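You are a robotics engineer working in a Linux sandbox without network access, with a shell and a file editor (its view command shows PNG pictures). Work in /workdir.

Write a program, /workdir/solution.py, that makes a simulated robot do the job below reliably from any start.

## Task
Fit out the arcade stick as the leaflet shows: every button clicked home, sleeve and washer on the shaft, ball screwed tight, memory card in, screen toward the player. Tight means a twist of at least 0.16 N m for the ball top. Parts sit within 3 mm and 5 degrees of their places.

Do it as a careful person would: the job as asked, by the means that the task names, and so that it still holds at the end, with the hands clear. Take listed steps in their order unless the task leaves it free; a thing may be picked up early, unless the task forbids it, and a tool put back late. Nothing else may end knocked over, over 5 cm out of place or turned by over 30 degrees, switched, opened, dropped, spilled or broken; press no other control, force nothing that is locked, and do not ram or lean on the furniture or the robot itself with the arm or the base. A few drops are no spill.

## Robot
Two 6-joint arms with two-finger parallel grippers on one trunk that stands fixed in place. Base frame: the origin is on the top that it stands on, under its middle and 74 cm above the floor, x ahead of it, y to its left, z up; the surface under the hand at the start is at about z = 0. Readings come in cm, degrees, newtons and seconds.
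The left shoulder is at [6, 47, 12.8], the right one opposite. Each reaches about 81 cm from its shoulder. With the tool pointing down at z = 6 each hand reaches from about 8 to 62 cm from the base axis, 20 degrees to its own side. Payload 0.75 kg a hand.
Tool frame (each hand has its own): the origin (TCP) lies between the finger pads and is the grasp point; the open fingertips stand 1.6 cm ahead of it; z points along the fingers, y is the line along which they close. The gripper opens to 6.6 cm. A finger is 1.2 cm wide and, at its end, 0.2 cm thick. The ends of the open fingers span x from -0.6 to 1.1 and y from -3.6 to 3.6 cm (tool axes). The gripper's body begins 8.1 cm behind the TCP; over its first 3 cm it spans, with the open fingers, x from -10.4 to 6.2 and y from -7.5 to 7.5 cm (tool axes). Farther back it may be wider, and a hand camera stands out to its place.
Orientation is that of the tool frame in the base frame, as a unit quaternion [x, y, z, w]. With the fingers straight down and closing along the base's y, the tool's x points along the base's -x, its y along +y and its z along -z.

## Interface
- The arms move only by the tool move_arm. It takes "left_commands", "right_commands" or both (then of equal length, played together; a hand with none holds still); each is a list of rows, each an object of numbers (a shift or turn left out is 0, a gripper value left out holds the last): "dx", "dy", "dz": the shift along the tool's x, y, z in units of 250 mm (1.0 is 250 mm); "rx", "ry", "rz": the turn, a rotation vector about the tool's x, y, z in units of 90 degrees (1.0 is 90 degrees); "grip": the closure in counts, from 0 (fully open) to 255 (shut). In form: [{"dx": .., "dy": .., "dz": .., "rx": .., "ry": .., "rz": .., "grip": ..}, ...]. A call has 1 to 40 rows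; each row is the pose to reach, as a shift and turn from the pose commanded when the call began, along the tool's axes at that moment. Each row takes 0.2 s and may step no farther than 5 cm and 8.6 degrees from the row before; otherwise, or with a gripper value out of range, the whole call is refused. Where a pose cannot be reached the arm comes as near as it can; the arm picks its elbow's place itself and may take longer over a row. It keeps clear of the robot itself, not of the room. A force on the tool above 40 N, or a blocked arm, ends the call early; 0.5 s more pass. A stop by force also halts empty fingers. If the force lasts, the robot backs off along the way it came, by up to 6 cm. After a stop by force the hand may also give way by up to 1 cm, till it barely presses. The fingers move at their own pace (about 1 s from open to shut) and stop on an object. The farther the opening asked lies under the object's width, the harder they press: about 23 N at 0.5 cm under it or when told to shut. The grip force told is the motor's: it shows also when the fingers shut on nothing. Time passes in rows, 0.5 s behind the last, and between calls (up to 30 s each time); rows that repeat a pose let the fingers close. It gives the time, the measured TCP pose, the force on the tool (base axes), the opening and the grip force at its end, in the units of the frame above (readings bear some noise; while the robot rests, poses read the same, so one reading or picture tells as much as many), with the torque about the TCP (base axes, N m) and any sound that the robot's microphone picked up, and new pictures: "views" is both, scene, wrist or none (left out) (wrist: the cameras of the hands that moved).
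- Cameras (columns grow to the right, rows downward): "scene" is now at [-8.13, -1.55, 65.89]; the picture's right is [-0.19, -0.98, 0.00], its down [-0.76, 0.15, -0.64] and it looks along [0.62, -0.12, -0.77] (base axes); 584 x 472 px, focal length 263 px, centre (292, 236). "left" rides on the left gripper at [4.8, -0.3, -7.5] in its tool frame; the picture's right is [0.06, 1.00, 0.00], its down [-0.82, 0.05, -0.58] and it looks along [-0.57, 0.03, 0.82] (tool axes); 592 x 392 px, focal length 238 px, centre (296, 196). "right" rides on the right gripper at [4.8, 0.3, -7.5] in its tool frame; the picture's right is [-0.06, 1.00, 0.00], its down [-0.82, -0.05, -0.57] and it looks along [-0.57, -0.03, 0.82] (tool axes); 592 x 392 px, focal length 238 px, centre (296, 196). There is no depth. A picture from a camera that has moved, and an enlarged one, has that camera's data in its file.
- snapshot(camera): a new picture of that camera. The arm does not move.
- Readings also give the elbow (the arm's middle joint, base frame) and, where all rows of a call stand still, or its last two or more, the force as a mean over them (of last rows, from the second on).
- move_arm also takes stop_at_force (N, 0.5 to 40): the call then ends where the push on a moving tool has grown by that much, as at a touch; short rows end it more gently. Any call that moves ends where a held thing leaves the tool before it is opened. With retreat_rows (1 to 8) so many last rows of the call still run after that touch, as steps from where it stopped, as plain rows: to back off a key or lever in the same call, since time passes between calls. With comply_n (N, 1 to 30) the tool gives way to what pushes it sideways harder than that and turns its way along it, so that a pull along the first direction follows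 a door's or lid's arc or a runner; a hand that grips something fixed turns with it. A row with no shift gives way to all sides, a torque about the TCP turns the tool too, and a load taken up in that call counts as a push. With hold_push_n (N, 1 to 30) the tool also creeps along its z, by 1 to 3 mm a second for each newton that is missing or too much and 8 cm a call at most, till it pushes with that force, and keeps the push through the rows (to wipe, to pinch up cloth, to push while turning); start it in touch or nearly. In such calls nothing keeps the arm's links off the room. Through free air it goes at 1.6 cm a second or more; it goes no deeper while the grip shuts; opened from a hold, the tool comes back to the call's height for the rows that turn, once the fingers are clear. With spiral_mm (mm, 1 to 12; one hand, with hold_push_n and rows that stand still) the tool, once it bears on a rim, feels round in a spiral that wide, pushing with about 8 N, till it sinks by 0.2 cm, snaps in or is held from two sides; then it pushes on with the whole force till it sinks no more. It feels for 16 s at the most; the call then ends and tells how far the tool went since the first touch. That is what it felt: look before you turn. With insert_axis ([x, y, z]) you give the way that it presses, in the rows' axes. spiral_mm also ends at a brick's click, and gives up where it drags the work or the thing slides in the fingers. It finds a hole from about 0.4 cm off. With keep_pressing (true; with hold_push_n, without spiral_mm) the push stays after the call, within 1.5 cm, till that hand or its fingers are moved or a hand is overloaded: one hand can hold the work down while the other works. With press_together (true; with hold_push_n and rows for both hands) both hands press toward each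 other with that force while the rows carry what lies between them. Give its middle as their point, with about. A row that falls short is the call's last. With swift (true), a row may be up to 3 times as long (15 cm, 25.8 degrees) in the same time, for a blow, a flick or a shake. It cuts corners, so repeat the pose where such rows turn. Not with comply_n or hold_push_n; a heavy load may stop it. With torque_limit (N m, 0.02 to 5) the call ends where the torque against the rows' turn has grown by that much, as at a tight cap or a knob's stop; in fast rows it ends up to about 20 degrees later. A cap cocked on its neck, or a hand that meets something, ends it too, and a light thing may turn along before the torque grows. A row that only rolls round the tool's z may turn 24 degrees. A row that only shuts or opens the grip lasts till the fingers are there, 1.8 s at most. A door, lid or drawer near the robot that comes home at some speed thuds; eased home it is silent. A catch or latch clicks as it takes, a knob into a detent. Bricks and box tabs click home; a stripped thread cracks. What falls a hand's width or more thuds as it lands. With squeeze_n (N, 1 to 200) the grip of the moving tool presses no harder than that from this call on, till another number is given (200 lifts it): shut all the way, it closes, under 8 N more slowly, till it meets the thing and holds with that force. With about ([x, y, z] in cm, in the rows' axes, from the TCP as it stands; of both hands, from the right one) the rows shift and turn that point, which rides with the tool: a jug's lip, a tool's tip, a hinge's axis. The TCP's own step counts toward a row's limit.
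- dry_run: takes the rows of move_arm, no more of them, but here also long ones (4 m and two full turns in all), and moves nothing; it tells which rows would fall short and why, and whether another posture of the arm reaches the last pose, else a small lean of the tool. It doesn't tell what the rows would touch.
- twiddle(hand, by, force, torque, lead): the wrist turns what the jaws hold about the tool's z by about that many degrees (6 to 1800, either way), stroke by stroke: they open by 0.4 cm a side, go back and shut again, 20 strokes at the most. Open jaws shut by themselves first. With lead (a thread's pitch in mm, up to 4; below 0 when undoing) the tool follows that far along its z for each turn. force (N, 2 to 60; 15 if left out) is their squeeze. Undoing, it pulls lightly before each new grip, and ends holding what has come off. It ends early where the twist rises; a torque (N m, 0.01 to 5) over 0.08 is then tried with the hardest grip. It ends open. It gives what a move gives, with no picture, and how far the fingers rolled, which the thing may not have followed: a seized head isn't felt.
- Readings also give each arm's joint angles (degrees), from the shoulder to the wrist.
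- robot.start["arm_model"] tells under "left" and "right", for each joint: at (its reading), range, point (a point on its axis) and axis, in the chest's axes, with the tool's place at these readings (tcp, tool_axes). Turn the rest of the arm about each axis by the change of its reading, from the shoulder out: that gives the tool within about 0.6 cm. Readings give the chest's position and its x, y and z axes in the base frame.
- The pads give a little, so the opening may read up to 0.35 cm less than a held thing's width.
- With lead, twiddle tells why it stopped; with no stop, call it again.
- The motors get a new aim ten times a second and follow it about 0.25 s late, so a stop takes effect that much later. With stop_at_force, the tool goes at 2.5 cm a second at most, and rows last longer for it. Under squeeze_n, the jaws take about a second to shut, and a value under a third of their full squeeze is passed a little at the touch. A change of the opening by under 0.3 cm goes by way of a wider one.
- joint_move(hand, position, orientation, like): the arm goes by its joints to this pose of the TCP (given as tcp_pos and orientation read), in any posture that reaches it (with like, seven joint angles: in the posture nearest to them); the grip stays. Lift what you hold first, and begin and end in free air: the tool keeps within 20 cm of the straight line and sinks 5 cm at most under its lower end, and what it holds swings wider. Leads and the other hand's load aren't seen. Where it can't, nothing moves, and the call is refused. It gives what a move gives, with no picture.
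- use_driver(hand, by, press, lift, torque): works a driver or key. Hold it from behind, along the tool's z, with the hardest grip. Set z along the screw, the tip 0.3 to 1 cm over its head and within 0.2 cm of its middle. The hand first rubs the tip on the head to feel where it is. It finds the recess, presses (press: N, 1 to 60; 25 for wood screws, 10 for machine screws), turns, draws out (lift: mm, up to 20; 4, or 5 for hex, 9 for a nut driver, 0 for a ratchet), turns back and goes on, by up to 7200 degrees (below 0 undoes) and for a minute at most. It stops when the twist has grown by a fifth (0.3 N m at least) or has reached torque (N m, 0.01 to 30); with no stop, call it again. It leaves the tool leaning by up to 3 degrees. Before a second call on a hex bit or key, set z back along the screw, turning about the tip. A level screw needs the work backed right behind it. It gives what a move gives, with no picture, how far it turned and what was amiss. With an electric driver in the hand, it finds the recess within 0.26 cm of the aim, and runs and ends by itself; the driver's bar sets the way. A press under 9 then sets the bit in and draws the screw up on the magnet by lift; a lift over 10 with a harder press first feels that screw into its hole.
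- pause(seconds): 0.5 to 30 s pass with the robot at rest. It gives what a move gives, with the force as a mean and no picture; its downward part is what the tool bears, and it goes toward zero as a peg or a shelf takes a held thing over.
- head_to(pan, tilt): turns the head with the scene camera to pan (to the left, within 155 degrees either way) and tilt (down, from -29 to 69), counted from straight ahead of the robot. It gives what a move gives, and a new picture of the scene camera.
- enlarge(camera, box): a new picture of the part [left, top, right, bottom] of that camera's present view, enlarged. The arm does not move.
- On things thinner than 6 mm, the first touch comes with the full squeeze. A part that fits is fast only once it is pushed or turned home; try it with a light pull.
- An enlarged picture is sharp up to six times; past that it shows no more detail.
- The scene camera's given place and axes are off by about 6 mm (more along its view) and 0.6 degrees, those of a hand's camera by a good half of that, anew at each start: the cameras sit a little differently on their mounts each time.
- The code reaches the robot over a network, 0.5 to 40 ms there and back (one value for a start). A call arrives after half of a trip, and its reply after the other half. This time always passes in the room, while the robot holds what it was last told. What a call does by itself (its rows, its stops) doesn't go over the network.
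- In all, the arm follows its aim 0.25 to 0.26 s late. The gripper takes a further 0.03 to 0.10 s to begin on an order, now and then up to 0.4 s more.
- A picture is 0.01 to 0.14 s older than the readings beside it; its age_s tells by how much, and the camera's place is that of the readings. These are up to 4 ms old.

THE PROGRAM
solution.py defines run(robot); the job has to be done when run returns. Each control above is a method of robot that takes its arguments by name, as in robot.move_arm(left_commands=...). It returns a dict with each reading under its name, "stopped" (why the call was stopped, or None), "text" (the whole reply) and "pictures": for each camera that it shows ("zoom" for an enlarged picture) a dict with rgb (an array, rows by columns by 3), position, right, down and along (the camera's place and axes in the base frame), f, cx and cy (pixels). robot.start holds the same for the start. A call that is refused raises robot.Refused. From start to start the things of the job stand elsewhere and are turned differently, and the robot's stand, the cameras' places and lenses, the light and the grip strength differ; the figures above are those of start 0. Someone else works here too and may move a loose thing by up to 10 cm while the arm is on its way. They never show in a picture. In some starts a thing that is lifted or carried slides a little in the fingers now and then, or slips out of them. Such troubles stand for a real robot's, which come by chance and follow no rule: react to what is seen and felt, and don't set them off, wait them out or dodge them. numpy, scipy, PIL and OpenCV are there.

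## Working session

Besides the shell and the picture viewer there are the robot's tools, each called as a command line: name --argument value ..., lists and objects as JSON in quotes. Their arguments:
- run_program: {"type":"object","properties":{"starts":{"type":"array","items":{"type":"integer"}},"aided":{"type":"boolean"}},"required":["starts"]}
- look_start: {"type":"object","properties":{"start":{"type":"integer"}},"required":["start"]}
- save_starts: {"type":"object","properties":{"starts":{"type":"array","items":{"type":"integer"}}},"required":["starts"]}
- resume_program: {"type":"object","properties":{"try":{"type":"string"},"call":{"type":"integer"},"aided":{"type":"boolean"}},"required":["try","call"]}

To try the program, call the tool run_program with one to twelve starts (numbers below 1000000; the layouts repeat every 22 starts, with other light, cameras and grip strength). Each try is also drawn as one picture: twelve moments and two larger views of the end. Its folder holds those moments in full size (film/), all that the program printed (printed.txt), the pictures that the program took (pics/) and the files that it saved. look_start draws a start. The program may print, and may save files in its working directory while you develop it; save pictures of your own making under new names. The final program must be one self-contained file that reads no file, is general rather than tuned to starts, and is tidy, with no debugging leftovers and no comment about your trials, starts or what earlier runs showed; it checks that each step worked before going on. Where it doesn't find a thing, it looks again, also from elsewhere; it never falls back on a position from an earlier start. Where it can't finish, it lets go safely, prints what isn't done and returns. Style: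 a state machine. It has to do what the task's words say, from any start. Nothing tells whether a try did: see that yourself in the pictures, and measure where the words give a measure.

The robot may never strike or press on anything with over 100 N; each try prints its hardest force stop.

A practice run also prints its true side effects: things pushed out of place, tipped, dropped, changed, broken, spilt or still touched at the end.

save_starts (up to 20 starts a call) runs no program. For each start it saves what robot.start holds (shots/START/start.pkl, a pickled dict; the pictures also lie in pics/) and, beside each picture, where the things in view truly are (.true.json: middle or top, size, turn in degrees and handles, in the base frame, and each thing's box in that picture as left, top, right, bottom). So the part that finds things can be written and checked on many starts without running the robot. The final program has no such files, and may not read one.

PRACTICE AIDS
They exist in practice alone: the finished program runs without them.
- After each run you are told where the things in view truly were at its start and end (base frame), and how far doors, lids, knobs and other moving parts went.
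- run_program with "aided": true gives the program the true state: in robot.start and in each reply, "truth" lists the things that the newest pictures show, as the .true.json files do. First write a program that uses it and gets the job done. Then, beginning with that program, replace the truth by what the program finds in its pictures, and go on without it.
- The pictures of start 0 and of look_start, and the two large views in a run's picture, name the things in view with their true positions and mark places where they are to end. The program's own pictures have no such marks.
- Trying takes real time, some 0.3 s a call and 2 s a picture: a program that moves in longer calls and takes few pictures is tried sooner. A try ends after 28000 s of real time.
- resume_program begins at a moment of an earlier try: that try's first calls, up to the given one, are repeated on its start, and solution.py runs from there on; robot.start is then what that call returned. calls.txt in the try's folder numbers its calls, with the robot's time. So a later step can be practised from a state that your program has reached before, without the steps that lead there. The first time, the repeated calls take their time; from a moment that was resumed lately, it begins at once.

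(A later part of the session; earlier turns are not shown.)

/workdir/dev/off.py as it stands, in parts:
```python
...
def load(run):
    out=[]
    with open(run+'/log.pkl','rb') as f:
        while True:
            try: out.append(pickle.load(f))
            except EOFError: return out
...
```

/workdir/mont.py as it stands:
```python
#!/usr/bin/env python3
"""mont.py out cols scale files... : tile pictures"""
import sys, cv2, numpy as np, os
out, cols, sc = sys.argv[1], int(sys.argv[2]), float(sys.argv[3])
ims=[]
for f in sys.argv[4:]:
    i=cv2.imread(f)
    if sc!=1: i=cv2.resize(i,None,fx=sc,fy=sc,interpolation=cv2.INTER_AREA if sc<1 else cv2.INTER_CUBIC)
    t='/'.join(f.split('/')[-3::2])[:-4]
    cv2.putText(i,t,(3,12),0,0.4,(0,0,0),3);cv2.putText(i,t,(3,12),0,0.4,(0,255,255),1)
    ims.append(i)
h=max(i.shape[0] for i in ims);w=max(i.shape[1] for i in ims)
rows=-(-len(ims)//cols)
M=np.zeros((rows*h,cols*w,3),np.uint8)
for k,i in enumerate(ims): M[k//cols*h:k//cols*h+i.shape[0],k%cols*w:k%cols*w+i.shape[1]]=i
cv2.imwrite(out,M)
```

```bash
cd /workdir && cat src/50_plan.py src/60_eyes.py
```

```text
# ---------------------------------------------------------------- keeping clear of things

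FIXTURES = [(block(200, 200, -10, 0), shift()),  # the bench
            (lathe((5.5, 0), (5.5, 4)), shift()), (lathe((4, 0), (4, 70)), shift()),  # the robot's trunk
            (lathe((11, 0), (11, 5)), shift(6, 47)), (lathe((11, 0), (11, 5)), shift(6, -47)),  # the arms' feet
            (lathe((7.5, 0), (7.5, 17)), shift(6, 47)), (lathe((7.5, 0), (7.5, 17)), shift(6, -47)),
            (block(30, 30, 0, 5), shift(50, 55.5)), (block(30, 30, 0, 11), shift(45, 68)),  # other people's work
            (block(40, 30, 0, 5), shift(40, -89.5))]
HAND_BODY = np.array([(x, y, z) for z in (-8.1, -11) for x in np.linspace(-10.4, 6.2, 9) for y in (-2.3, 0, 2.3)]
                     + [(x, y, z) for z in (-8.1, -11) for x in (-2.7, 0, 2.7) for y in (-7.5, -5, 5, 7.5)]
                     + [(x, y, z) for z in (-15, -20) for x, y in ((-8, 0), (4, 0), (0, 4), (0, -4))])


def finger_points(opening):
    return np.array([(x, s * (opening / 2 + thickness), TIP - back)
                     for back in (0, 0.7, 1.5, 2.5, 4, 6, 8) for s in (-1, 1)
                     for x in (max(-0.3 - 0.36 * back, -2.7), 0.3, min(0.9 + 0.22 * back, 2.7))
                     for thickness in (0, min(0.2 + 0.42 * back, 3))])


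class Solids:
    """Blocks, and cylinders around turned pieces, each given with its pose."""

    def __init__(self, solids):
        self.frames = np.array([inv(pose) for _, pose in solids])
        self.low, self.high = (np.array([end(piece, 0) for piece, _ in solids])[:, None] for end in (np.min, np.max))
        self.round = np.array([norm(piece[:, :2], axis=1).max() < 1.01 * piece[:, :2].max(0).min() for piece, _ in solids])

    def distances(self, points, which):
        frames, high, turned = self.frames[which], self.high[which], self.round[which]
        p = points @ frames[:, :3, :3].transpose(0, 2, 1) + frames[:, None, :3, 3]
        beyond = np.maximum(self.low[which] - p, p - high)
        beyond[turned, :, :2] = norm(p[turned, :, :2], axis=2, keepdims=True) - high[turned, :, :1] - [0, 99]
        return norm(np.maximum(beyond, 0), axis=2) + np.minimum(beyond.max(2), 0)

    def clearance(self, points):
        """How near the points come to any solid, up to 3 cm."""
        middle = points.mean(0, keepdims=True)
        near = self.distances(middle, np.s_[:])[:, 0] < norm(points - middle, axis=1).max() + 3
        return self.distances(points, near).min(initial=3)

    def room(self, pose, opening):
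        """The least room around the hand as it comes straight down to a pose."""
        return min(self.clearance(np.vstack([apply(pose, points) + z * UP for z in (0, 2, 4)]))
                   for points in (finger_points(opening), HAND_BODY))


def solids_on(bench, but=None):
    """Everything that stands on the bench, as pieces with their poses."""
    a, _, _, d = LEAFLET_CORNERS
    solids = [*FIXTURES[1:], (CASE_CORNERS, bench.case), (lathe((0.45, 0), (0.45, SHAFT_TOP)), bench.case @ shift(*SHAFT)),
              (block(4, 22, 0, norm(d - a) + 1), bench.leaflet @ turn("y", angle_between(d - a, UP)) @ shift(3.5))]
    if bench.holder is not None:
        solids.append((HOLDER.corners, bench.holder))
        solids += [(lathe((0.6, 0), (0.6, PEG_TOP)), bench.holder @ shift(y=y)) for y in PEGS]
    placed = {**bench.loose, **{part: bench.seat(part) for part in bench.fitted}}
    return Solids(solids + [(piece, pose) for part, pose in placed.items() if part is not but for piece in part.pieces])


# ---------------------------------------------------------------- planning

TRAVEL_HEIGHT = 13.5
RELEASE_GAP = 0.7
PINCHES = {"button": (2.42, 0.9), "card": (5.9, 1.4), "sleeve": (1.9, 0.8), "washer": (0.1, 0.55),
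           "ball": (BALL_MIDDLE, 1.1)}  # how high a part is pinched, and how far the fingertips reach past that


@dataclass
class Plan:
    """A pose for an arm's tool, with the fingers' opening there and the pose of the part."""
    cost: float
    arm: Arm
    tool: np.ndarray
    opening: float
    pose: np.ndarray

    @property
    def hold(self):
        return inv(self.tool) @ self.pose


def cheapest(plans):
    return min(plans, key=lambda plan: plan.cost, default=None)


def width_in(part, hold):
    return np.ptp(apply(hold, part.corners)[:, 1])


def posture_cost(arm, tool):
    """How awkward a tool pose is for an arm; infinite where it cannot come straight down to it."""
    if not (arm.reaches(tool) and arm.reaches(shift(z=4) @ tool, 59) and apply(tool, HAND_BODY)[:, 2].min() > 1):
        return np.inf
    q = arm.joints(tool)
    return (angle_between(tool[:3, 2], -UP) / 15 + abs(q[3]) / 40 + (q[5] / 130) ** 2
            + max(0, norm(arm.to_wrist(tool)) - 55) / 3)


def room_cost(room):
    return np.inf if room < 0.1 else 5 * max(0, 1.1 - room) ** 2


def pinch(part, pose, yaw, lean):
    """The tool pose that pinches a part, with the fingertips kept off what it lies on."""
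    height, past = PINCHES[part.kind]
    tool = pointing_down(apply(pose, [0, 0, height]), yaw, lean) @ shift(0 if part is BALL else -0.25, 0, past - TIP)
    floor = apply(pose, part.corners)[:, 2].min() - (0.8 if part is WASHER and 1.2 < pose[2, 3] < 3 else 0)
    tips = apply(tool, [(-0.3, 0, TIP), (0.9, 0, TIP)])[:, 2].min()
    return shift(z=max(0, floor + (0 if part is WASHER else 0.15) - tips)) @ tool


def grasps(bench, arm, part):
    """The ways in which an arm can take a loose part."""
    pose, solids = bench.loose[part], solids_on(bench, part)
    if part is BALL or part is not CARD and abs(pose[2, 2]) > 0.9:
        yaws = range(0, 360, 15)
    elif abs(pose[2, 2]) > 0.9:
        yaws = heading(pose[:, 0]) + np.arange(0, 360, 90)
    else:
        yaws = heading(pose[:, 2]) + np.arange(0, 360, 180)
    for yaw, lean in itertools.product(yaws, (0, 10, -10, 20, -20, 35, -35, 48)):
        tool = pinch(part, pose, yaw, lean)
        cost = posture_cost(arm, tool)
        for gap in (0.8, 0.4) if cost < np.inf else ():
            opening = min(FULL_OPENING, width_in(part, inv(tool) @ pose) + 2 * gap)
            total = cost + room_cost(solids.room(tool, opening)) + 3 * (0.8 - gap)
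            if total < np.inf:
                yield Plan(total, arm, tool, opening, pose)


def fittings(bench, arm, part, hold):
    """The ways in which an arm can bring a part, held like this, over its seat."""
    solids, opening = solids_on(bench, part), width_in(part, hold) + RELEASE_GAP
    for yaw in [0] if part is CARD else range(0, 360, 15):
        pose = bench.seat(part) @ turn("z", yaw)
        tool = pose @ inv(hold)
        tool[2, 3] += max(0, PANEL_HEIGHT + 0.75 - apply(tool, finger_points(opening))[:, 2].min())
        cost = posture_cost(arm, tool)
        if cost < np.inf and (room := solids.room(tool, opening)) > 0.1:
            view = View(np.empty((390, 590, 0)), shift(z=2) @ tool @ arm.mount, 238, np.array([295, 195]))
            seen = view.shows(view.project(apply(bench.case, LINE_POINTS))).mean()
            yield Plan(cost + room_cost(room + 0.5) + 6 * max(0, 0.6 - seen), arm, tool, opening, tool @ hold)


def within_reach(arm, pose):
    """The pose, drawn in toward the shoulder as far as need be."""
    w = arm.to_wrist(pose)
    excess = norm(w[:2]) - np.sqrt(58.5 ** 2 - w[2] ** 2)
    return shift(*(-max(0, excess) * unit(w[:2]))) @ pose


def route(bench, arm, goal, points, but):
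    """Joint angles that take the tool up, over everything and down to a goal."""
    solids, start, best = solids_on(bench, but), arm.pose, (-np.inf, None)
    hang = max(-(points @ pose[2, :3]).min() for pose in (start, goal))

    def lifted(pose, height):
        return within_reach(arm, shift(z=max(0, height - pose[2, 3])) @ pose)

    for height, tuck in itertools.product((0, TRAVEL_HEIGHT - 6, TRAVEL_HEIGHT - 3, TRAVEL_HEIGHT, TRAVEL_HEIGHT + 6), (0, 8)):
        a, b = lifted(start, height + hang), lifted(goal, height + hang)
        step = inv(a) @ b
        count = int(1.4 * max(norm(step[:3, 3]) / 4, np.abs(arm.joints(a) - arm.joints(b)).max() / 9)) + 2
        over = []
        for s in (1 - np.cos(np.linspace(0, np.pi, count + 1)[1:])) / 2:
            pose = arm.forward((1 - s) * arm.joints(a) + s * arm.joints(b))
            pose[2, 3] = (1 - s) * a[2, 3] + s * b[2, 3]
            pose[:2, 3] -= tuck * np.sin(np.pi * s) * unit(arm.to_wrist(pose)[:2])
            over.append(arm.joints(within_reach(arm, pose)))
        room = min(solids.clearance(apply(arm.forward(q), points)) for q in over)
        if room > best[0]:
            best = (room, arm.line(start, a, 2.5) + over + arm.line(b, goal, 2.5))
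        if room > 1.3:
            break
    return best[1]


# ---------------------------------------------------------------- looking

WORK_AREA = np.array([[0, 24, 0], [56, 24, 0], [60, -60, 0], [14, -60, 0], [-2, -38, 0]], float)


class Eyes:
    """Keeps what is known of the bench up to date from the cameras."""

    def __init__(self, robot, bench):
        self.robot, self.bench = robot, bench

    def enlarged(self, camera, view, low, high):
        box = np.r_[np.maximum(low, 0), np.minimum(high, view.size)].astype(int).tolist()
        return self.robot.enlarge(camera=camera, box=box)["pictures"]["zoom"]

    def scene(self, pan, tilt):
        """A plain and a sharp view of the bench, both set right by the case; None if that is not found."""
        whole = View.of(self.robot.head_to(pan=pan, tilt=tilt)["pictures"]["scene"])
        pixels = whole.project(WORK_AREA).clip(0, whole.size)
        middle, size = (pixels.min(0) + pixels.max(0)) / 2, whole.size * max(np.ptp(pixels, axis=0) / whole.size) / 2
        corners = [middle + size * step for step in itertools.product((-1, 0), repeat=2)]
        sharp = stitched(whole, [View.of(self.enlarged("scene", whole, c - 1, c + size + 2)) for c in corners])
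        case = find_case(sharp, shift(*WORK_AREA.mean(0)[:2], PANEL_HEIGHT), 22, range(0, 360, 3), 4)
        if case is None:
            return None
        fix = spin(0.6 * swing(case[:3, 2], UP), whole.eye)
        ray = (fix @ case)[:3, 3] - whole.eye
        fix = shift(*(ray * ((PANEL_HEIGHT - whole.eye[2]) / ray[2] - 1))) @ fix
        self.bench.case, gains = levelled(fix @ case), mat_balance(sharp.rgb)
        return [View(view.rgb * gains, fix @ view.pose, view.focal, view.centre) for view in (whole, sharp)]

    def survey(self, pan, tilt):
        """Finds the case, the leaflet, the holder and the loose parts with the scene camera."""
        bench, views = self.bench, self.scene(pan, tilt)
        if views is None:
            return False
        bench.leaflet = find_leaflet(views[0])
        bench.holder = bench.recognise(views[1], [HOLDER], 0.1).get(HOLDER)
        bench.loose = bench.recognise(views[1], bench.unfitted, 0.1)
        return True

    def calibrate(self, arm, shots):
        """Finds an arm's camera mount and joint offsets from (joint readings, picture) pairs over the case."""
        fingers = View.of(shots[0][1])
        fingers.pose, fingers.rgb = arm.given_mount, np.max([shot[1]["rgb"] for shot in shots], 0).astype(np.float32)
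        mount = arm.mount = mount_from_fingers(fingers)
        arm.balance = mat_balance(np.vstack([shot[1]["rgb"] for shot in shots]).astype(np.float32))
        sightings = []
        for q, picture in shots:
            view = arm.view_of(picture)
            case = find_case(view, self.bench.case, 11, range(-12, 13, 3), 12)
            if case is not None:
                sightings.append((q, inv(view.pose) @ case))

        def residuals(x):
            case = levelled(self.bench.case) @ shift(*x[9:11]) @ turn("z", x[11])
            errors = [inv(case) @ arm.forward(q + x[:6]) @ shift(*x[12:]) @ spin(x[6:9], UP) @ mount @ seen
                      for q, seen in sightings]
            return np.concatenate([np.r_[error[:3, 3], 0.25 * rotvec_of(error)] for error in errors])

        if len(sightings) < 2:
            return False
        x = None
        for scale in (1.0, 0.3, 0.1):
            x = robust_fit(residuals, [0.6, 0.8, 0.8, 2, 2, 2, 0.3, 0.3, 0.3, 0.5, 0.5, 0.7, 0.3, 0.3], scale, x)
        arm.offsets, arm.mount, arm.calibrated = x[:6], spin(x[6:9], UP) @ mount, True
        note('calib', arm.side, x, 'mount', mount[:3, 3], 'res', np.abs(residuals(x)).reshape(-1, 6).max(0))  #dev
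        return True

    def hand_view(self, arm):
        view = arm.view_of(self.robot.snapshot(camera=arm.side)["pictures"][arm.side])
        view.rgb *= arm.balance
        return view

    def close_up(self, arm, view, points):
        """An enlarged view of some points with a margin around them."""
        pixels = view.project(points)
        half = view.size * min(0.5, max(1 / 10, *(0.5 * np.ptp(pixels, axis=0) + 22) / view.size))
        middle = np.clip((pixels.min(0) + pixels.max(0)) / 2, half, view.size - half)
        zoom = arm.view_of(self.enlarged(arm.side, view, middle - half, middle + half))
        zoom.rgb *= arm.balance
        return zoom

    def update_case(self, view):
        case = find_case(view, self.bench.case, 11, range(-21, 22, 3), 7)
        if case is not None:
            self.bench.case = case
        return case is not None

    def update_parts(self, arm, view, near):
        """Recognises the loose parts around a point in a hand camera's view."""
        found = self.bench.recognise(view, self.bench.unfitted, 0.3, finger_mask(arm, view), near)
        self.bench.loose.update(found)
        return found

    def held(self, arm, view, part, hold):
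        """The pose of a part in the fingers (tool frame), and the share of its outline that agrees."""
        turns = [0.01] * 3 if part is BALL else [1, 5, 1]
        return refine(View(view.rgb, arm.mount, view.focal, view.centre), part, hold, [0.35, 0.06, 0.35, *turns])


def finger_mask(arm, view):
    """Which pixels of a hand camera's view the fingers cover."""
    points = finger_points(arm.opening)
    fingers = [points[s * points[:, 1] > 0] for s in (-1, 1)]
    return silhouette(View(view.rgb, arm.mount, view.focal, view.centre), fingers, int(view.focal / 100))
```

```bash
cd /workdir && cat dev/head.py dev/x0.py dev/t2.py dev/t5.py; cat off.py dev/off.py 2>/dev/null; cat py
```

```text
import pickle, json, os, time
np.set_printoptions(suppress=True,linewidth=200,precision=2)
class Log:
    def __init__(s, robot):
        s._r=robot; s.start=robot.start; s.Refused=robot.Refused; s.n=0
        s.f=open('log.pkl','wb'); s._put('start',{},robot.start)
        global LOG; LOG=s
    def _put(s,name,kw,r):
        d={k:v for k,v in r.items() if k!='pictures'}
        d['pictures']={c:{k:v for k,v in p.items() if k!='rgb'} for c,p in (r.get('pictures') or {}).items()}
        pickle.dump((s.n,name,kw,d),s.f); s.f.flush()
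        os.makedirs('my',exist_ok=True)
        for c,p in (r.get('pictures') or {}).items():
            cv2.imwrite(f'my/{s.n:04d}_{c}.png',p['rgb'][:,:,::-1],[cv2.IMWRITE_PNG_COMPRESSION,1])
            json.dump({k:np.asarray(v).tolist() for k,v in p.items() if k!='rgb'},open(f'my/{s.n:04d}_{c}.json','w'))
    def __getattr__(s,name):
        def call(**kw):
            try:
                r=getattr(s._r,name)(**kw)
            except s.Refused as e:
                s.n+=1; s._put(name,kw,{'refused':str(e),'text':''}); raise
            s.n+=1; s._put(name,kw,r); return r
        return call
_nf=open('notes.txt','w')
def note(*a): print(LOG.n,*a,file=_nf,flush=True)
def P(T): return np.r_[T[:3,3],swing(UP*np.sign(T[2,2]),T[:3,2])[:2]]
def travel(bench,A,goal,part=None,hold=None,opening=None):
    pts=np.vstack([finger_points(max(A.opening,opening or 0)),HAND_BODY])
    if hold is not None: pts=np.vstack([pts,apply(hold,part.corners[::max(1,len(part.corners)//60)])])
    A.follow(route(bench,A,goal,pts,part if hold is not None else None),opening=opening)
def setup(robot,arms='r'):
    L=Arm(robot,'left'); A=Arm(robot,'right'); bench=Bench(); eyes=Eyes(robot,bench)
    L.jump(L.joints(pointing_down((30,44,26),0))); A.jump(A.joints(pointing_down((30,-47,26),0)))
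    eyes.survey(-20,58); note('survey',{p.name:T[:3,3] for p,T in bench.loose.items()})
    for arm in [a for a in (L,A) if a.side[0] in arms]:
        shots=[]
        for d in (-55,0,55):
            yaw=arm.bearing(bench.case[:3,3])+d
            travel(bench,arm,within_reach(arm,pointing_down(bench.case[:3,3]+[0,0,11],yaw)@shift(5)))
            shots.append((arm.q,robot.snapshot(camera=arm.side)['pictures'][arm.side]))
        eyes.calibrate(arm,shots)
        if arm is L: travel(bench,L,pointing_down((30,44,26),0))
    return L,A,bench,eyes
def take(robot,A,bench,eyes,part,filt=lambda p:True):
    plan=cheapest(filter(filt,grasps(bench,A,part))); note('plan',part.name,round(plan.cost,2),P(plan.tool))
    travel(bench,A,shift(z=6)@plan.tool,opening=FULL_OPENING)
    for z in (2.2,0.4):
        v=eyes.hand_view(A)
        if z>1: eyes.update_parts(A,v,plan.pose[:3,3])
        if part is CARD and bench.loose[part][:3,0]@plan.pose[:3,0]<0: bench.loose[part]=bench.loose[part]@turn('z',180)
        bench.loose[part],share=refine(v,part,bench.loose[part],[0.2,0.2,0.25,0.01,0.01,3]); note('see',P(bench.loose[part])[:3],round(share,2))
        old=plan.tool; plan=min(grasps(bench,A,part),key=lambda p:p.cost+norm(rotvec_of(inv(old)@p.tool))/10)
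        A.glide(shift(z=z)@plan.tool,opening=plan.opening)
    A.aim([0,0,0],plan.tool[:3,3],0.08); A.lower([0,0,0],plan.tool[2,3]); e=P(A.pose)-P(plan.tool)
    A.grip(0); hold=inv(A.pose)@plan.pose; note('gripped',e,A.opening,'hold',P(hold))
    A.glide(shift(z=4)@plan.tool)
    return hold
def txt(A): return ' | '.join(l for l in A.reply['text'].splitlines() if not l.startswith(('left_','right_','chest','head ','clock','right joints','left joints','truth')))
def tru(A,part): return [(t['centre'],t['yaw'],t.get('tilt')) for t in A.reply.get('truth',[]) if part.name in t['name']]
def inhand(A,eyes,part,hold,v=None):
    v=eyes.close_up(A,v or eyes.hand_view(A),apply(A.pose@hold,part.corners))
    hold,share=eyes.held(A,v,part,hold); note('held',P(hold),round(share,2))
    pickle.dump((A.mount,hold,A.opening,part.name),open(f'my/{LOG.n:04d}.pkl','wb'))
    return hold
def run(robot):
    robot=Log(robot); L,A,bench,eyes=setup(robot)
    for part in BUTTONS[:2]+BUTTONS[-1:]:
        hold=take(robot,A,bench,eyes,part)
        hold=inhand(A,eyes,part,hold)
        plan=cheapest(fittings(bench,A,part,hold)); note('fit',plan.cost,P(plan.tool)); del bench.loose[part]
        yaw=heading((inv(bench.case)@plan.pose)[:,0])
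        goal=lambda z:bench.seat(part)@shift(z=BUTTON_DEPTH+z)@turn('z',yaw)@inv(hold)
        travel(bench,A,goal(2.5),part,hold)
        for z in (1.2,0.4):
            v=eyes.hand_view(A); note('case',eyes.update_case(v),P(bench.seat(part)))
            hold=inhand(A,eyes,part,hold,v)
            A.glide(goal(z)); note('err',P(inv(bench.seat(part))@A.pose@hold))
        A.settle(goal(z),hold[:3,3],0.03); note('settled',P(inv(bench.seat(part))@A.pose@hold))
        v=eyes.hand_view(A)
        for z in (-0.1,-0.5,-0.9):
            A.glide(goal(z),0.3); note('ins',z,P(inv(bench.seat(part))@A.pose@hold),A.force,A.q-A.command)
        A.grip(plan.opening); note('open',A.opening,plan.opening)
        top=bench.seat(part)@shift(z=3)@turn('z',yaw)@inv(hold); top[:3,3]=apply(bench.seat(part),[0,0,3]); top=top@shift(z=-TIP)
        A.glide(shift(z=3)@top); v=eyes.hand_view(A); A.grip(0)
        for z in (1.5,1,0.6,0.3,0,-0.4,-0.8,-1.2,-1.6,-2,-2.5,-3):
            try: A.glide(shift(z=z)@top,0.4) if z>=0.6 else A.play([A.command+A.joints(shift(z=z)@top)-A.joints(shift(z=last)@top)]*2)
            except Blocked as e: note('blocked',e); A.command=A.q-A.lag(A.q,0); break
            last=z; note('press',z,A.pose[:3,3]-top[:3,3],A.force,A.sounds); A.sounds=[]
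        A.glide(shift(z=4)@top); A.jump(A.command); A.grip(6.6); v=eyes.hand_view(A); bench.fitted.append(part)
def run(robot):
    robot=Log(robot); L,A,bench,eyes=setup(robot); off=0
    for part in (CARD,SLEEVE,WASHER,BALL):
        if part is CARD:
            y=[t['yaw'] for t in robot.start['truth'] if 'card' in t['name']][0]
            if np.cos(np.radians(heading(bench.loose[CARD][:,0])-y))<0: bench.loose[CARD]=bench.loose[CARD]@turn('z',180)
        g=cheapest(grasps(bench,A,part))
        if g is None or part is BALL and g.tool[2,2]>-0.999: continue
        hold=take(robot,A,bench,eyes,part); del bench.loose[part]
        plan=cheapest(fittings(bench,A,part,hold))
        yaw=heading((inv(bench.case)@plan.pose)[:,0]); entry={CARD:0,SLEEVE:2.7,WASHER:2.6,BALL:3.5}[part]; top=0 if part is CARD else 3.5
        goal=lambda z:bench.case@shift(*part.seat[:2],z)@turn('z',yaw)@inv(hold)
        at=lambda:P(inv(bench.case@shift(*part.seat[:2]))@A.pose@hold)
        travel(bench,A,goal(top+2.5),part,hold); v=eyes.hand_view(A); eyes.update_case(v); hold=eyes.held(A,v,part,hold)[0]; A.glide(goal(top+0.6))
        v=eyes.hand_view(A); eyes.update_case(v); hold=inhand(A,eyes,part,hold,v)
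        if entry<top: A.glide(goal(entry+0.55),0.3)
        A.aim(hold[:3,3],apply(goal(entry),hold[:3,3])+[off,0,0],0.035); note('aimed',off,at(),tru(A,part))
        A.lower(hold[:3,3],apply(goal(entry-0.3),hold[:3,3])[2]); note('lowered',at(),A.force,txt(A),tru(A,part))
        end={CARD:-4.3,SLEEVE:0.3,WASHER:0.8,BALL:2}[part]; step=0.5
        while at()[2]>end:
            z=at()[2]; G=goal(0); G[:3,3]+=apply(A.pose,hold[:3,3])-step*bench.case[:3,2]-apply(G,hold[:3,3])
            try: A.glide(G,0.3)
            except Blocked as e: note(e); break
            note('down',step,at(),A.force,txt(A),tru(A,part))
            if z-at()[2]<0.15:
                step+=0.4
                if step>(2.6 if part is CARD and z<-1 else 1): break
            else: step=0.5
        if part is BALL:
            for k in range(3):
                A.read(robot.twiddle(hand='right',by=1800,force=25,torque=0.25,lead=1.0)); note('twiddle',at(),A.reply['clock'],txt(A),tru(A,part)); eyes.hand_view(A)
            A.command=A.q-A.lag(A.q,0)
        else:
            try:
                for z in {CARD:(-1,-2,-2.5,-3,-3.3,-3.6,-3.9,-4.2),SLEEVE:(1.5,0.3),WASHER:(1.5,0.8)}[part]:
                    A.glide(goal(z),0.4); note('down',z,at(),A.force,txt(A),tru(A,part))
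                    if A.force[2]>20: break
            except Blocked as e: note(e); A.command=A.q.copy()
            A.grip(plan.opening)
        A.glide(shift(z=5)@A.pose); eyes.hand_view(A); note('done',tru(A,part)); bench.fitted.append(part)
"""offline helpers"""
import sys, json, pickle, glob, os, time
sys.path.insert(0,'/workdir/dev')
from core import *
import core
np.set_printoptions(suppress=True,precision=2,linewidth=220)
def pic(f):
    p=json.load(open(f[:-4]+'.json')); p['rgb']=cv2.imread(f)[:,:,::-1].copy(); return p
def load(run):
    out=[]
    with open(run+'/log.pkl','rb') as f:
        while True:
            try: out.append(pickle.load(f))
            except EOFError: return out
def save(f,rgb): cv2.imwrite(f,np.clip(rgb,0,255).astype(np.uint8)[:,:,::-1])
def tile(ims,cols):
    h=max(i.shape[0] for i in ims);w=max(i.shape[1] for i in ims); M=np.zeros((-(-len(ims)//cols)*h,cols*w,3),np.float32)
    for k,i in enumerate(ims): M[k//cols*h:k//cols*h+i.shape[0],k%cols*w:k%cols*w+i.shape[1]]=i
    return M
def truths(run):
    T={}
    for n,_,_,r in load(run):
        for t in r.get('truth',[]):
            k=t['name'].replace('large ','').replace('small ','').replace(' button','').replace('shaft ','').replace('dust ','').replace('memory card','card').replace(' top','').replace('arcade stick ','')
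            if k=='leaflet' and abs(t['centre'][1])>35: continue
            T.setdefault(k,t)
    return T
core.note=print
def draw(v,part,pose,im=None,col=(255,255,0)):
    im=v.rgb.copy() if im is None else im
    for q in v.project(outline(v,part,pose)[0]): cv2.circle(im,tuple(np.round(q).astype(int)),1,col,-1)
    return im
PARTS={p.name:p for p in STEPS}
def heldview(run,n):
    mount,hold,op,name=pickle.load(open(f'{run}/my/{n:04d}.pkl','rb')); v=View.of(pic(f'{run}/my/{n:04d}_zoom.png')); v.pose=mount
    return v,PARTS[name],hold,op
def heldim(run,n):
    v,part,hold,op=heldview(run,n); im=draw(v,part,hold)
    for q in v.project(finger_edges(op)[0][::3]): cv2.circle(im,tuple(np.round(q).astype(int)),1,(0,255,255),-1)
    return im
def moves(run):
    last={}
    for n,name,kw,r in load(run):
        for t in r.get('truth',[]):
            k=t['name']
            if k=='leaflet' or 'centre' not in t: continue
            x=np.r_[t['centre'],t.get('tilt',0)/30]
            if k in last and np.abs(x-last[k][1]).max()>0.15: print(' ',k,last[k][0],'->',n,last[k][1][:3],x[:3],t.get('tilt'))
            last[k]=(n,x)
#!/bin/bash
cd /workdir; cat src/*.py > dev/core.py; PYTHONPATH=/workdir/dev:$PYTHONPATH exec python3 "$@"
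```

View /workdir/start0/pics/000_scene.png

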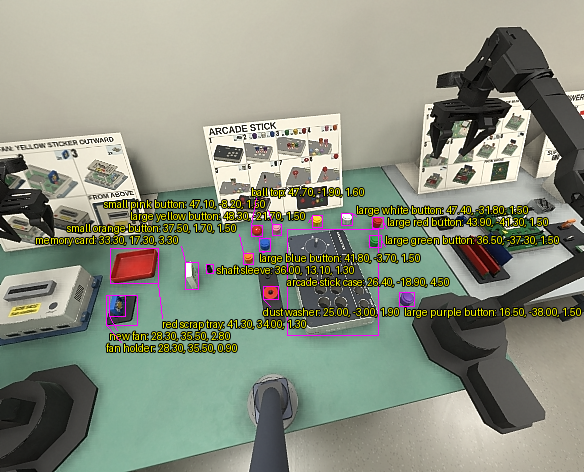

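```bash
cd /workdir && ls runs shots; cat dev/chk_survey.py; for r in runs/017*; do echo $r; cut -c1-330 $r/notes.txt | tail -32; done
```

```text
runs:
002_start0
003_start22
003_start3
003_start31
003_start9
004_start1
005_start10
005_start2
006_start10
007_start0
007_start1
007_start10
007_start2
007_start3
007_start4
007_start5
007_start6
007_start7
007_start8
007_start9
008_start3
009_start0
009_start1
009_start5
009_start7
010_start5
011_start7
012_start7
013_start7
014_start1
014_start5
014_start7
015_start0
016_start0
017_start5
017_start7

shots:
0
1
10
2
3
4
5
6
7
8
9
from off import *
S=pickle.load(open('dev/surveys.pkl','rb')); ims=[]
key=lambda p:p.name.replace(' button','').replace('memory ','').replace(' top','')
for s,(v,c,T) in S.items():
    t0=time.time(); w=View.of(pic(f'runs/007_start{s}/my/0003_scene.png')); g=mat_balance(v.rgb); v.rgb=v.rgb*g; w.rgb=w.rgb*g
    fix=spin(0.6*swing(c[:3,2],UP),v.eye); c=fix@c; d=unit(c[:3,3]-v.eye); fix2=shift(*(d*(PANEL_HEIGHT-c[2,3])/d[2])); c=fix2@c; v.pose=w.pose=fix2@fix@v.pose
    b=Bench(); b.case=levelled(c); b.leaflet=find_leaflet(w)
    h=b.recognise(v,[HOLDER],0.1); b.holder=h.get(HOLDER)
    F=b.recognise(v,STEPS,0.1); e0=c[:2,3]-T['case']['centre'][:2]
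    print(s,f'{time.time()-t0:.1f}s case',e0,'leaf',b.leaflet[:2,3],'leaflet' in T and (b.leaflet[:2,3]-T['leaflet']['centre'][:2],round(heading(b.leaflet[:,0])-90-T['leaflet']['yaw'])),'holder',h and (b.holder[:2,3]-T['washer']['centre'][:2]-e0))
    o=''
    for p in STEPS:
        if p not in F: o+=f' {key(p)}:MISSING'; continue
        f=[x for x,k in b.sightings if x.pose is F[p]][0]; e=norm(p.middle(f.pose)[:2]-T[key(p)]['centre'][:2]-e0); patch=[k for x,k in b.sightings if x is f][0]
        riv=max([x.score for x,k in b.sightings if x is not f and (k==patch or x.part is p)]+[0])
        o+=f' {key(p)}:{f.score:.2f}'+(f'/{riv:.2f}' if riv>0.5 else '')+(f' ERR{e:.1f}' if e>0.35 else '')+(' TILT' if f.pose[2,2]<0.9 else '')+(f' yaw{(heading(f.pose[:,0])-T["card"]["yaw"]+90)%180-90:.0f}' if p is CARD else '')
    print('  ',o)
    if s<2:
        im=w.rgb.copy(); cv2.polylines(im,[w.project(apply(b.leaflet,LEAFLET_CORNERS)).round().astype(np.int32)],True,(255,0,0)); ims.append(im[:260])
save('/tmp/m1.png',tile(ims,2))
runs/017_start5
98 see [23.21 11.01  2.01] 0.78
103 gripped [-0.04  0.03  0.06 -0.05  0.1 ] 3.63 hold [ 0.36 -0.04  1.19  0.02 10.28]
109 held [ 0.36 -0.01  1.32  0.25  9.58] 0.83
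110    aim [ 0.06  0.56 -0.06] [-0.1   1.32  0.4   0.06  0.02 -0.05]
111    aim [ 0.05  0.62 -0.09] [-0.17  1.25  0.76  0.    0.15 -0.  ]
112    aim [ 0.    0.59 -0.03] [-0.16  1.39  0.7  -0.    0.23  0.16]
112 aimed 0 [-0.03  0.02  3.17 -0.04  0.07] [([26.4, -4.5, 8.6], -168.0, 1)]
113 lowered [-0.01 -0.    2.38 -0.41 -0.61] [-0.2  1.7  0.7]  [([26.4, -4.5, 7.8], -168.0, 1)]
114 down 0.5 [-0.02  0.07  1.75  0.2   0.05] [ 0.6  1.7 -0.4]  [([26.5, -4.5, 7.2], -168.0, 0)]
115 down 0.5 [-0.07  0.09  1.26  0.1   0.25] [-0.2 -1.2 -0.3]  [([26.5, -4.5, 6.7], -168.0, 1)]
116 down 0.5 [-0.1   0.07  0.78 -0.    0.29] [-0.1  0.  -1.6]  [([26.5, -4.5, 6.2], -168.0, 1)]
117 down 1.5 [-0.05 -0.02  1.47 -0.14  0.28] [2.1 3.4 1.1]  [([26.4, -4.5, 6.9], -168.0, 1)]
118 down 0.8 [-0.01  0.    0.83  0.11  0.37] [ 0.6 -0.2  0.5]  [([26.4, -4.5, 6.3], -168.0, 1)]
121 done [([26.4, -4.5, 5.4], -166.0, 0)]
121 plan ball top 0.03 [11.44  2.96  1.95  0.   -0.  ]
123 see [11.12  3.34 -0.46] 0.98
125 see [11.01  3.18  0.  ] 0.81
128 gripped [-0.01  0.07  0.21  0.12 -0.04] 3.31 hold [ 0.07 -0.05  2.27  0.03  0.12]
134 held [ 0.22 -0.01  2.03  0.03  0.12] 0.84
134    aim [0.13 0.67 0.02] [-0.12  1.19  0.48 -0.04 -0.21  0.03]
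135    aim [0.11 0.64 0.07] [-0.19  1.47  0.12 -0.06  0.33  0.17]
136    aim [0.1  0.6  0.12] [-0.31  1.33  0.01  0.06  0.   -0.02]
137    aim [-0.02  0.55  0.06] [-0.27  1.29  0.13 -0.   -0.08  0.03]
138    aim [-0.01  0.54  0.05] [-0.01  1.33  0.04  0.    0.08 -0.12]
138 aimed 0 [-0.07  0.02  4.07  0.15  0.27] [([26.4, -4.5, 10.9], -59.0, 1)]
139 lowered [-0.04  0.02  3.51 -0.15 -0.22] [-0.9 -1.2  0.1]  [([26.5, -4.5, 10.4], -59.0, 4)]
140 down 0.5 [-0.04  0.03  3.41  0.06  0.02] [-1.4 -2.7  3.4]  [([26.4, -4.5, 10.3], -59.0, 0)]
141 down 0.9 [-0.06  0.04  3.4   0.24  0.5 ] [-2.4 -5.6  7.3]  [([26.4, -4.5, 10.3], -59.0, 0)]
142 twiddle [ 0.48 -0.2   1.48 -0.95 -0.05] 291.8 fingers rolled: 820.0 | strokes: 6 [([26.2, -4.6, 10.0], -161.0, 0)]
144 twiddle [ 0.28 -0.31  0.32 -0.7   0.2 ] 353.5 fingers rolled: 540.0 | strokes: 4 [([26.2, -4.7, 9.9], 19.0, 0)]
146 twiddle [ 0.45 -0.77 -0.31 -1.6   1.17] 421.2 fingers rolled: 550.0 | strokes: 4 [([26.0, -4.7, 9.7], -173.0, 0)]
149 done [([26.0, -4.7, 9.7], -173.0, 0)]
runs/017_start7
70    aim [0.07 0.4  0.06] [ 0.02  1.26  0.45  0.   -0.07 -0.22]
71    aim [0.06 0.33 0.15] [-0.17  1.38 -0.06 -0.    0.04  0.15]
72    aim [0.03 0.28 0.1 ] [-0.19  1.32 -0.01 -0.02 -0.04  0.11]
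73    aim [-0.    0.14  0.07] [-0.01  1.36  0.13  0.09 -0.16 -0.05]
74    aim [0.01 0.12 0.09] [-0.02  1.27  0.1  -0.01 -0.05  0.03]
75    aim [0.01 0.1  0.07] [ 0.06  1.35  0.03 -0.13  0.09  0.23]
76    aim [0.01 0.02 0.04] [-0.    1.33  0.15 -0.02 -0.06  0.08]
76 aimed 0 [-0.03  0.01  2.75 -0.22  0.41] [([18.8, -0.6, 9.3], -3.0, 1)]
77 lowered [-0.09  0.05  2.58 -0.22  0.41] [ 0.8  0.8 -0.1]  [([18.8, -0.6, 9.2], -3.0, 1)]
78 down 0.5 [-0.04  0.09  2.01  0.12 -0.01] [ 0.  -1.6 -1.7]  [([18.9, -0.6, 8.6], -3.0, 1)]
79 down 0.5 [-0.03  0.11  1.34 -0.08  0.07] [1.4 2.  1.1]  [([18.9, -0.6, 7.9], -3.0, 1)]
80 down 0.5 [-0.01  0.11  0.83 -0.07  0.14] [ 0.2 -1.7 -0.6]  [([18.9, -0.6, 7.4], -3.0, 1)]
81 down 0.5 [-0.01  0.09  0.27 -0.18 -0.01] [ 0.5 -0.5 -0.6]  [([18.9, -0.6, 6.8], -3.0, 1)]
82 down 1.5 [-0.01  0.09  1.38  0.03 -0.07] [1.1 0.4 0.3]  [([18.9, -0.6, 8.0], -3.0, 1)]
83 down 0.3 [-0.01  0.12  0.28  0.05 -0.2 ] [0.5 1.4 0.5]  [([18.9, -0.6, 6.9], -3.0, 1)]
86 done [([18.9, -0.7, 6.6], -3.0, 0)]
86 plan washer 2.88 [22.32 10.4   2.99  9.66 -2.59]
88 see [21.67 10.33  2.1 ] 0.92
90 see [21.73 10.29  2.04] 0.8
95 gripped [ 0.    0.04  0.09 -0.36 -0.03] 3.65 hold [ 0.29  0.02  1.26 -0.06  9.59]
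101 held [ 0.23 -0.02  1.31 -0.43  8.81] 0.88
102    aim [-0.04  0.55 -0.09] [ 0.05  1.48  0.28 -0.    0.22 -0.04]
103    aim [-0.03  0.5  -0.01] [ 0.08  1.37  0.71  0.14  0.06 -0.11]
103 aimed 0 [-0.05 -0.02  3.09 -0.14 -0.04] [([18.8, -0.6, 8.5], -172.0, 1)]
104 lowered [-0.02  0.    2.6  -0.13 -0.38] [-0.4 -1.2  1.6]  [([18.9, -0.7, 8.0], -172.0, 1)]
105 down 0.5 [-0.08  0.02  2.28 -0.01  0.19] [-0.2  1.4 -0.1]  [([18.9, -0.6, 7.7], -172.0, 1)]
106 down 0.5 [-0.07  0.03  1.68  0.    0.19] [ 0.2 -2.5 -1.4]  [([18.9, -0.6, 7.1], -172.0, 1)]
107 down 0.5 [-0.11  0.07  1.1   0.01  0.17] [0.  1.1 0.5]  [([18.9, -0.6, 6.5], -172.0, 1)]
108 down 0.5 [-0.14  0.02  0.71  0.02  0.29] [0.2 1.1 0. ]  [([18.9, -0.6, 6.1], -172.0, 1)]
109 down 1.5 [0.02 0.04 1.45 0.12 0.19] [ 1.1  2.7 -0.2]  [([18.9, -0.7, 6.9], -172.0, 1)]
110 down 0.8 [0.01 0.05 0.79 0.02 0.07] [0.6 0.3 0. ]  [([18.9, -0.7, 6.2], -172.0, 1)]
113 done [([18.9, -0.6, 5.4], -172.0, 0)]
```

```bash
cd /workdir && cat > /tmp/a.py <<'E'
from off import *
for s in sorted(os.listdir('shots'),key=int):
    T={}
    for f in glob.glob(f'shots/{s}/pics/*.true.json'):
        d=json.load(open(f))
        d=d if isinstance(d,list) else d.get('things',d)
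        for t in d: T.setdefault(t['name'],t)
    print(s,' | '.join(f"{k.replace(' button','').replace('large ','').replace('small ','')[:8]} {t.get('centre',t.get('top'))[0]:.0f},{t.get('centre',t.get('top'))[1]:.0f},{t.get('centre',t.get('top'))[2]:.1f}"+(f" y{t['yaw']:.0f}" if any(w in k for w in('card','case','holder')) else '')+(f" T{t['tilt']:.0f}" if t.get('tilt',0)>3 else '') for k,t in T.items()))
E
./py /tmp/a.py
```

```text
0 arcade s 26,-19,4.5 y179 | shaft sl 36,13,1.3 | dust was 25,-3,1.9 | memory c 33,17,3.3 y4 | red 44,-41,1.5 | yellow 48,-22,1.5 | green 36,-37,1.5 | blue 42,-4,1.5 | white 47,-32,1.5 | purple 16,-38,1.5 | orange 38,2,1.5 | pink 47,-8,1.5 | ball top 48,-2,1.6 | red scra 41,34,1.3 | new fan 28,36,2.8 | fan hold 28,36,0.9 y-90
1 arcade s 29,-14,4.5 y-89 | shaft sl 23,16,1.3 | dust was 25,5,1.9 | memory c 44,-6,3.3 y135 | red 45,-16,1.5 | yellow 15,-30,1.5 | green 36,-46,1.5 | blue 16,-2,1.5 | white 42,-28,1.5 | purple 16,-17,1.5 | orange 40,-34,1.5 | pink 2,-34,1.5 | ball top 43,1,1.6 | peg hold 25,5,1.2 y-90 | leaflet 59,-14,13.3 | new fan 23,36,2.8
2 arcade s 36,-19,4.5 y-94 | shaft sl 33,12,1.3 | dust was 33,1,1.9 | memory c 46,2,3.3 y-125 | red 20,-49,1.5 | yellow 56,-44,1.5 | green 49,-22,1.5 | blue 13,-18,1.5 | white 32,-56,1.5 | purple 39,-42,1.5 | orange 38,-51,1.5 | pink 22,-37,1.5 | ball top 20,-1,1.6 | leaflet 64,48,13.3 | new fan 28,30,2.8 | red scra 41,29,1.3
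3 arcade s 27,-17,4.5 y-93 | shaft sl 32,3,1.3 | dust was 15,7,1.9 | memory c 43,16,3.3 y-34 | red 51,-38,1.5 | yellow 42,-23,1.5 | green 20,-42,1.5 | blue 26,-35,1.5 | white 43,-48,1.5 | purple 34,-41,1.5 | orange 11,-18,1.5 | pink 41,-33,1.5 | ball top 42,4,1.6 | peg hold 15,7,1.2 y-93 | leaflet 58,-11,13.3 | red scra 36,34,1.3
4 arcade s 31,-12,4.5 y-87 | shaft sl 49,-3,1.3 | dust was 30,11,1.9 | memory c 49,-16,3.3 y4 | red 25,-30,1.5 | yellow 14,-32,1.5 | green 37,-48,1.5 | blue 15,-14,1.5 | white 48,-45,1.5 | purple 45,-23,1.5 | orange 32,-42,1.5 | pink 43,-32,1.5 | ball top 52,13,1.6 | red scra 41,34,1.3 | new fan 28,36,2.8 | fan hold 28,36,0.9 y-90
5 arcade s 28,-13,4.5 y-89 | shaft sl 9,-18,1.3 | dust was 24,11,1.9 | memory c 38,10,3.3 y-110 | red 13,-30,1.5 | yellow 30,-32,1.5 | green 26,-47,1.5 | blue 54,-44,1.5 | white 40,-36,1.5 | purple 14,-11,1.5 | orange 25,-39,1.5 | pink 41,-17,1.5 | ball top 11,3,1.6 | leaflet 59,53,13.3 | red scra 36,34,1.3 | new fan 23,36,2.8
6 arcade s 32,-17,4.5 y-89 | shaft sl 19,-18,1.3 | dust was 40,2,1.9 | memory c 45,-24,3.3 y83 | red 41,-39,1.5 | yellow 46,-36,1.5 | green 14,-26,1.5 | blue 18,-48,1.5 | white 43,-51,1.5 | purple 52,-42,1.5 | orange 23,-35,1.5 | pink 34,-44,1.5 | ball top 27,10,1.6 | leaflet 64,48,13.3 | new fan 28,30,2.8 | red scra 41,29,1.3
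7 arcade s 28,-13,4.5 y-91 | shaft sl 38,8,1.3 | dust was 22,10,1.9 | memory c 6,-8,3.3 y-109 | red 18,-38,1.5 | yellow 31,-32,1.5 | green 44,-33,1.5 | blue 42,-26,1.5 | white 44,-18,1.5 | purple 38,-35,1.5 | orange 44,-13,1.5 | pink 28,-44,1.5 | ball top 37,14,1.6 | peg hold 22,10,1.2 y-95 | leaflet 59,-11,13.3 | new fan 23,36,2.8
8 arcade s 33,-15,4.5 y-83 | shaft sl 47,1,1.3 | dust was 34,9,1.9 | memory c 41,21,3.3 y-116 | red 32,-49,1.5 | yellow 36,-36,1.5 | green 48,-17,1.5 | blue 16,-30,1.5 | white 47,-48,1.5 | purple 17,-17,1.5 | orange 28,-42,1.5 | pink 48,-33,1.5 | ball top 49,-9,1.6 | peg hold 34,9,1.2 y-98 | leaflet 63,-15,13.3 | red scra 41,34,1.3
9 arcade s 29,-16,4.5 y-93 | shaft sl 9,8,0.7 T90 | dust was 19,5,1.9 | memory c 17,14,3.3 y179 | red 14,-11,1.5 | yellow 41,-35,1.5 | green 14,-36,1.5 | blue 45,-24,1.5 | white 10,-24,1.5 | purple 44,-14,1.5 | orange 28,-47,1.5 | pink 39,5,1.5 | ball top 25,0,1.7 T125 | peg hold 19,5,1.2 y-85 | leaflet 60,-16,13.3 | new fan 23,36,2.8
10 arcade s 24,-13,4.5 y-102 | shaft sl 46,3,1.3 | dust was 25,10,1.9 | memory c 42,4,3.3 y-82 | red 27,-38,1.5 | yellow 43,-34,1.5 | green 17,-35,1.5 | blue 42,-41,1.5 | white 51,-33,1.5 | purple 24,-46,1.5 | orange 36,-35,1.5 | pink 41,-25,1.5 | ball top 42,-7,1.6 | leaflet 59,53,13.3 | red scra 36,34,1.3 | processo 35,-64,0.8
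```

```bash
cd /workdir && ls pics runs/002_start0 runs/002_start0/* | head -60; ls runs/003_start9/* | head -40
```

```text
runs/002_start0/calls.txt
runs/002_start0/film.png
runs/002_start0/printed.txt
runs/002_start0/solution.py

pics:

runs/002_start0:
calls.txt
film
film.png
pics
printed.txt
solution.py

runs/002_start0/film:
00_0s.png
01_0s.png
02_0s.png
03_0s.png
04_0s.png
05_0s.png
06_0s.png
07_0s.png
08_0s.png
09_0s.png
10_0s.png
11_0s.png

runs/002_start0/pics:
000_left.json
000_left.png
000_right.json
000_right.png
000_scene.json
000_scene.png
001_zoom.json
001_zoom.png
002_zoom.json
002_zoom.png
003_zoom.json
003_zoom.png
004_zoom.json
004_zoom.png
005_zoom.json
005_zoom.png
006_zoom.json
006_zoom.png
007_zoom.json
007_zoom.png
008_zoom.json
008_zoom.png
runs/003_start9/calls.txt
runs/003_start9/film.png
runs/003_start9/printed.txt
runs/003_start9/solution.py

runs/003_start9/film:
00_0s.png
01_0s.png
02_0s.png
03_5s.png
04_5s.png
05_5s.png
06_5s.png
07_5s.png
08_5s.png
09_5s.png
10_5s.png
11_5s.png

runs/003_start9/pics:
000_left.json
000_left.png
000_right.json
000_right.png
000_scene.json
000_scene.png
003_scene.json
003_scene.png
004_zoom.json
004_zoom.png
005_zoom.json
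005_zoom.png
```

```bash
cd /workdir && rm -f /tmp/m?.png; ./mont.py /tmp/m1.png 2 1 runs/002_start0/pics/00[1-4]_zoom.png
```

```text
(no output)
```

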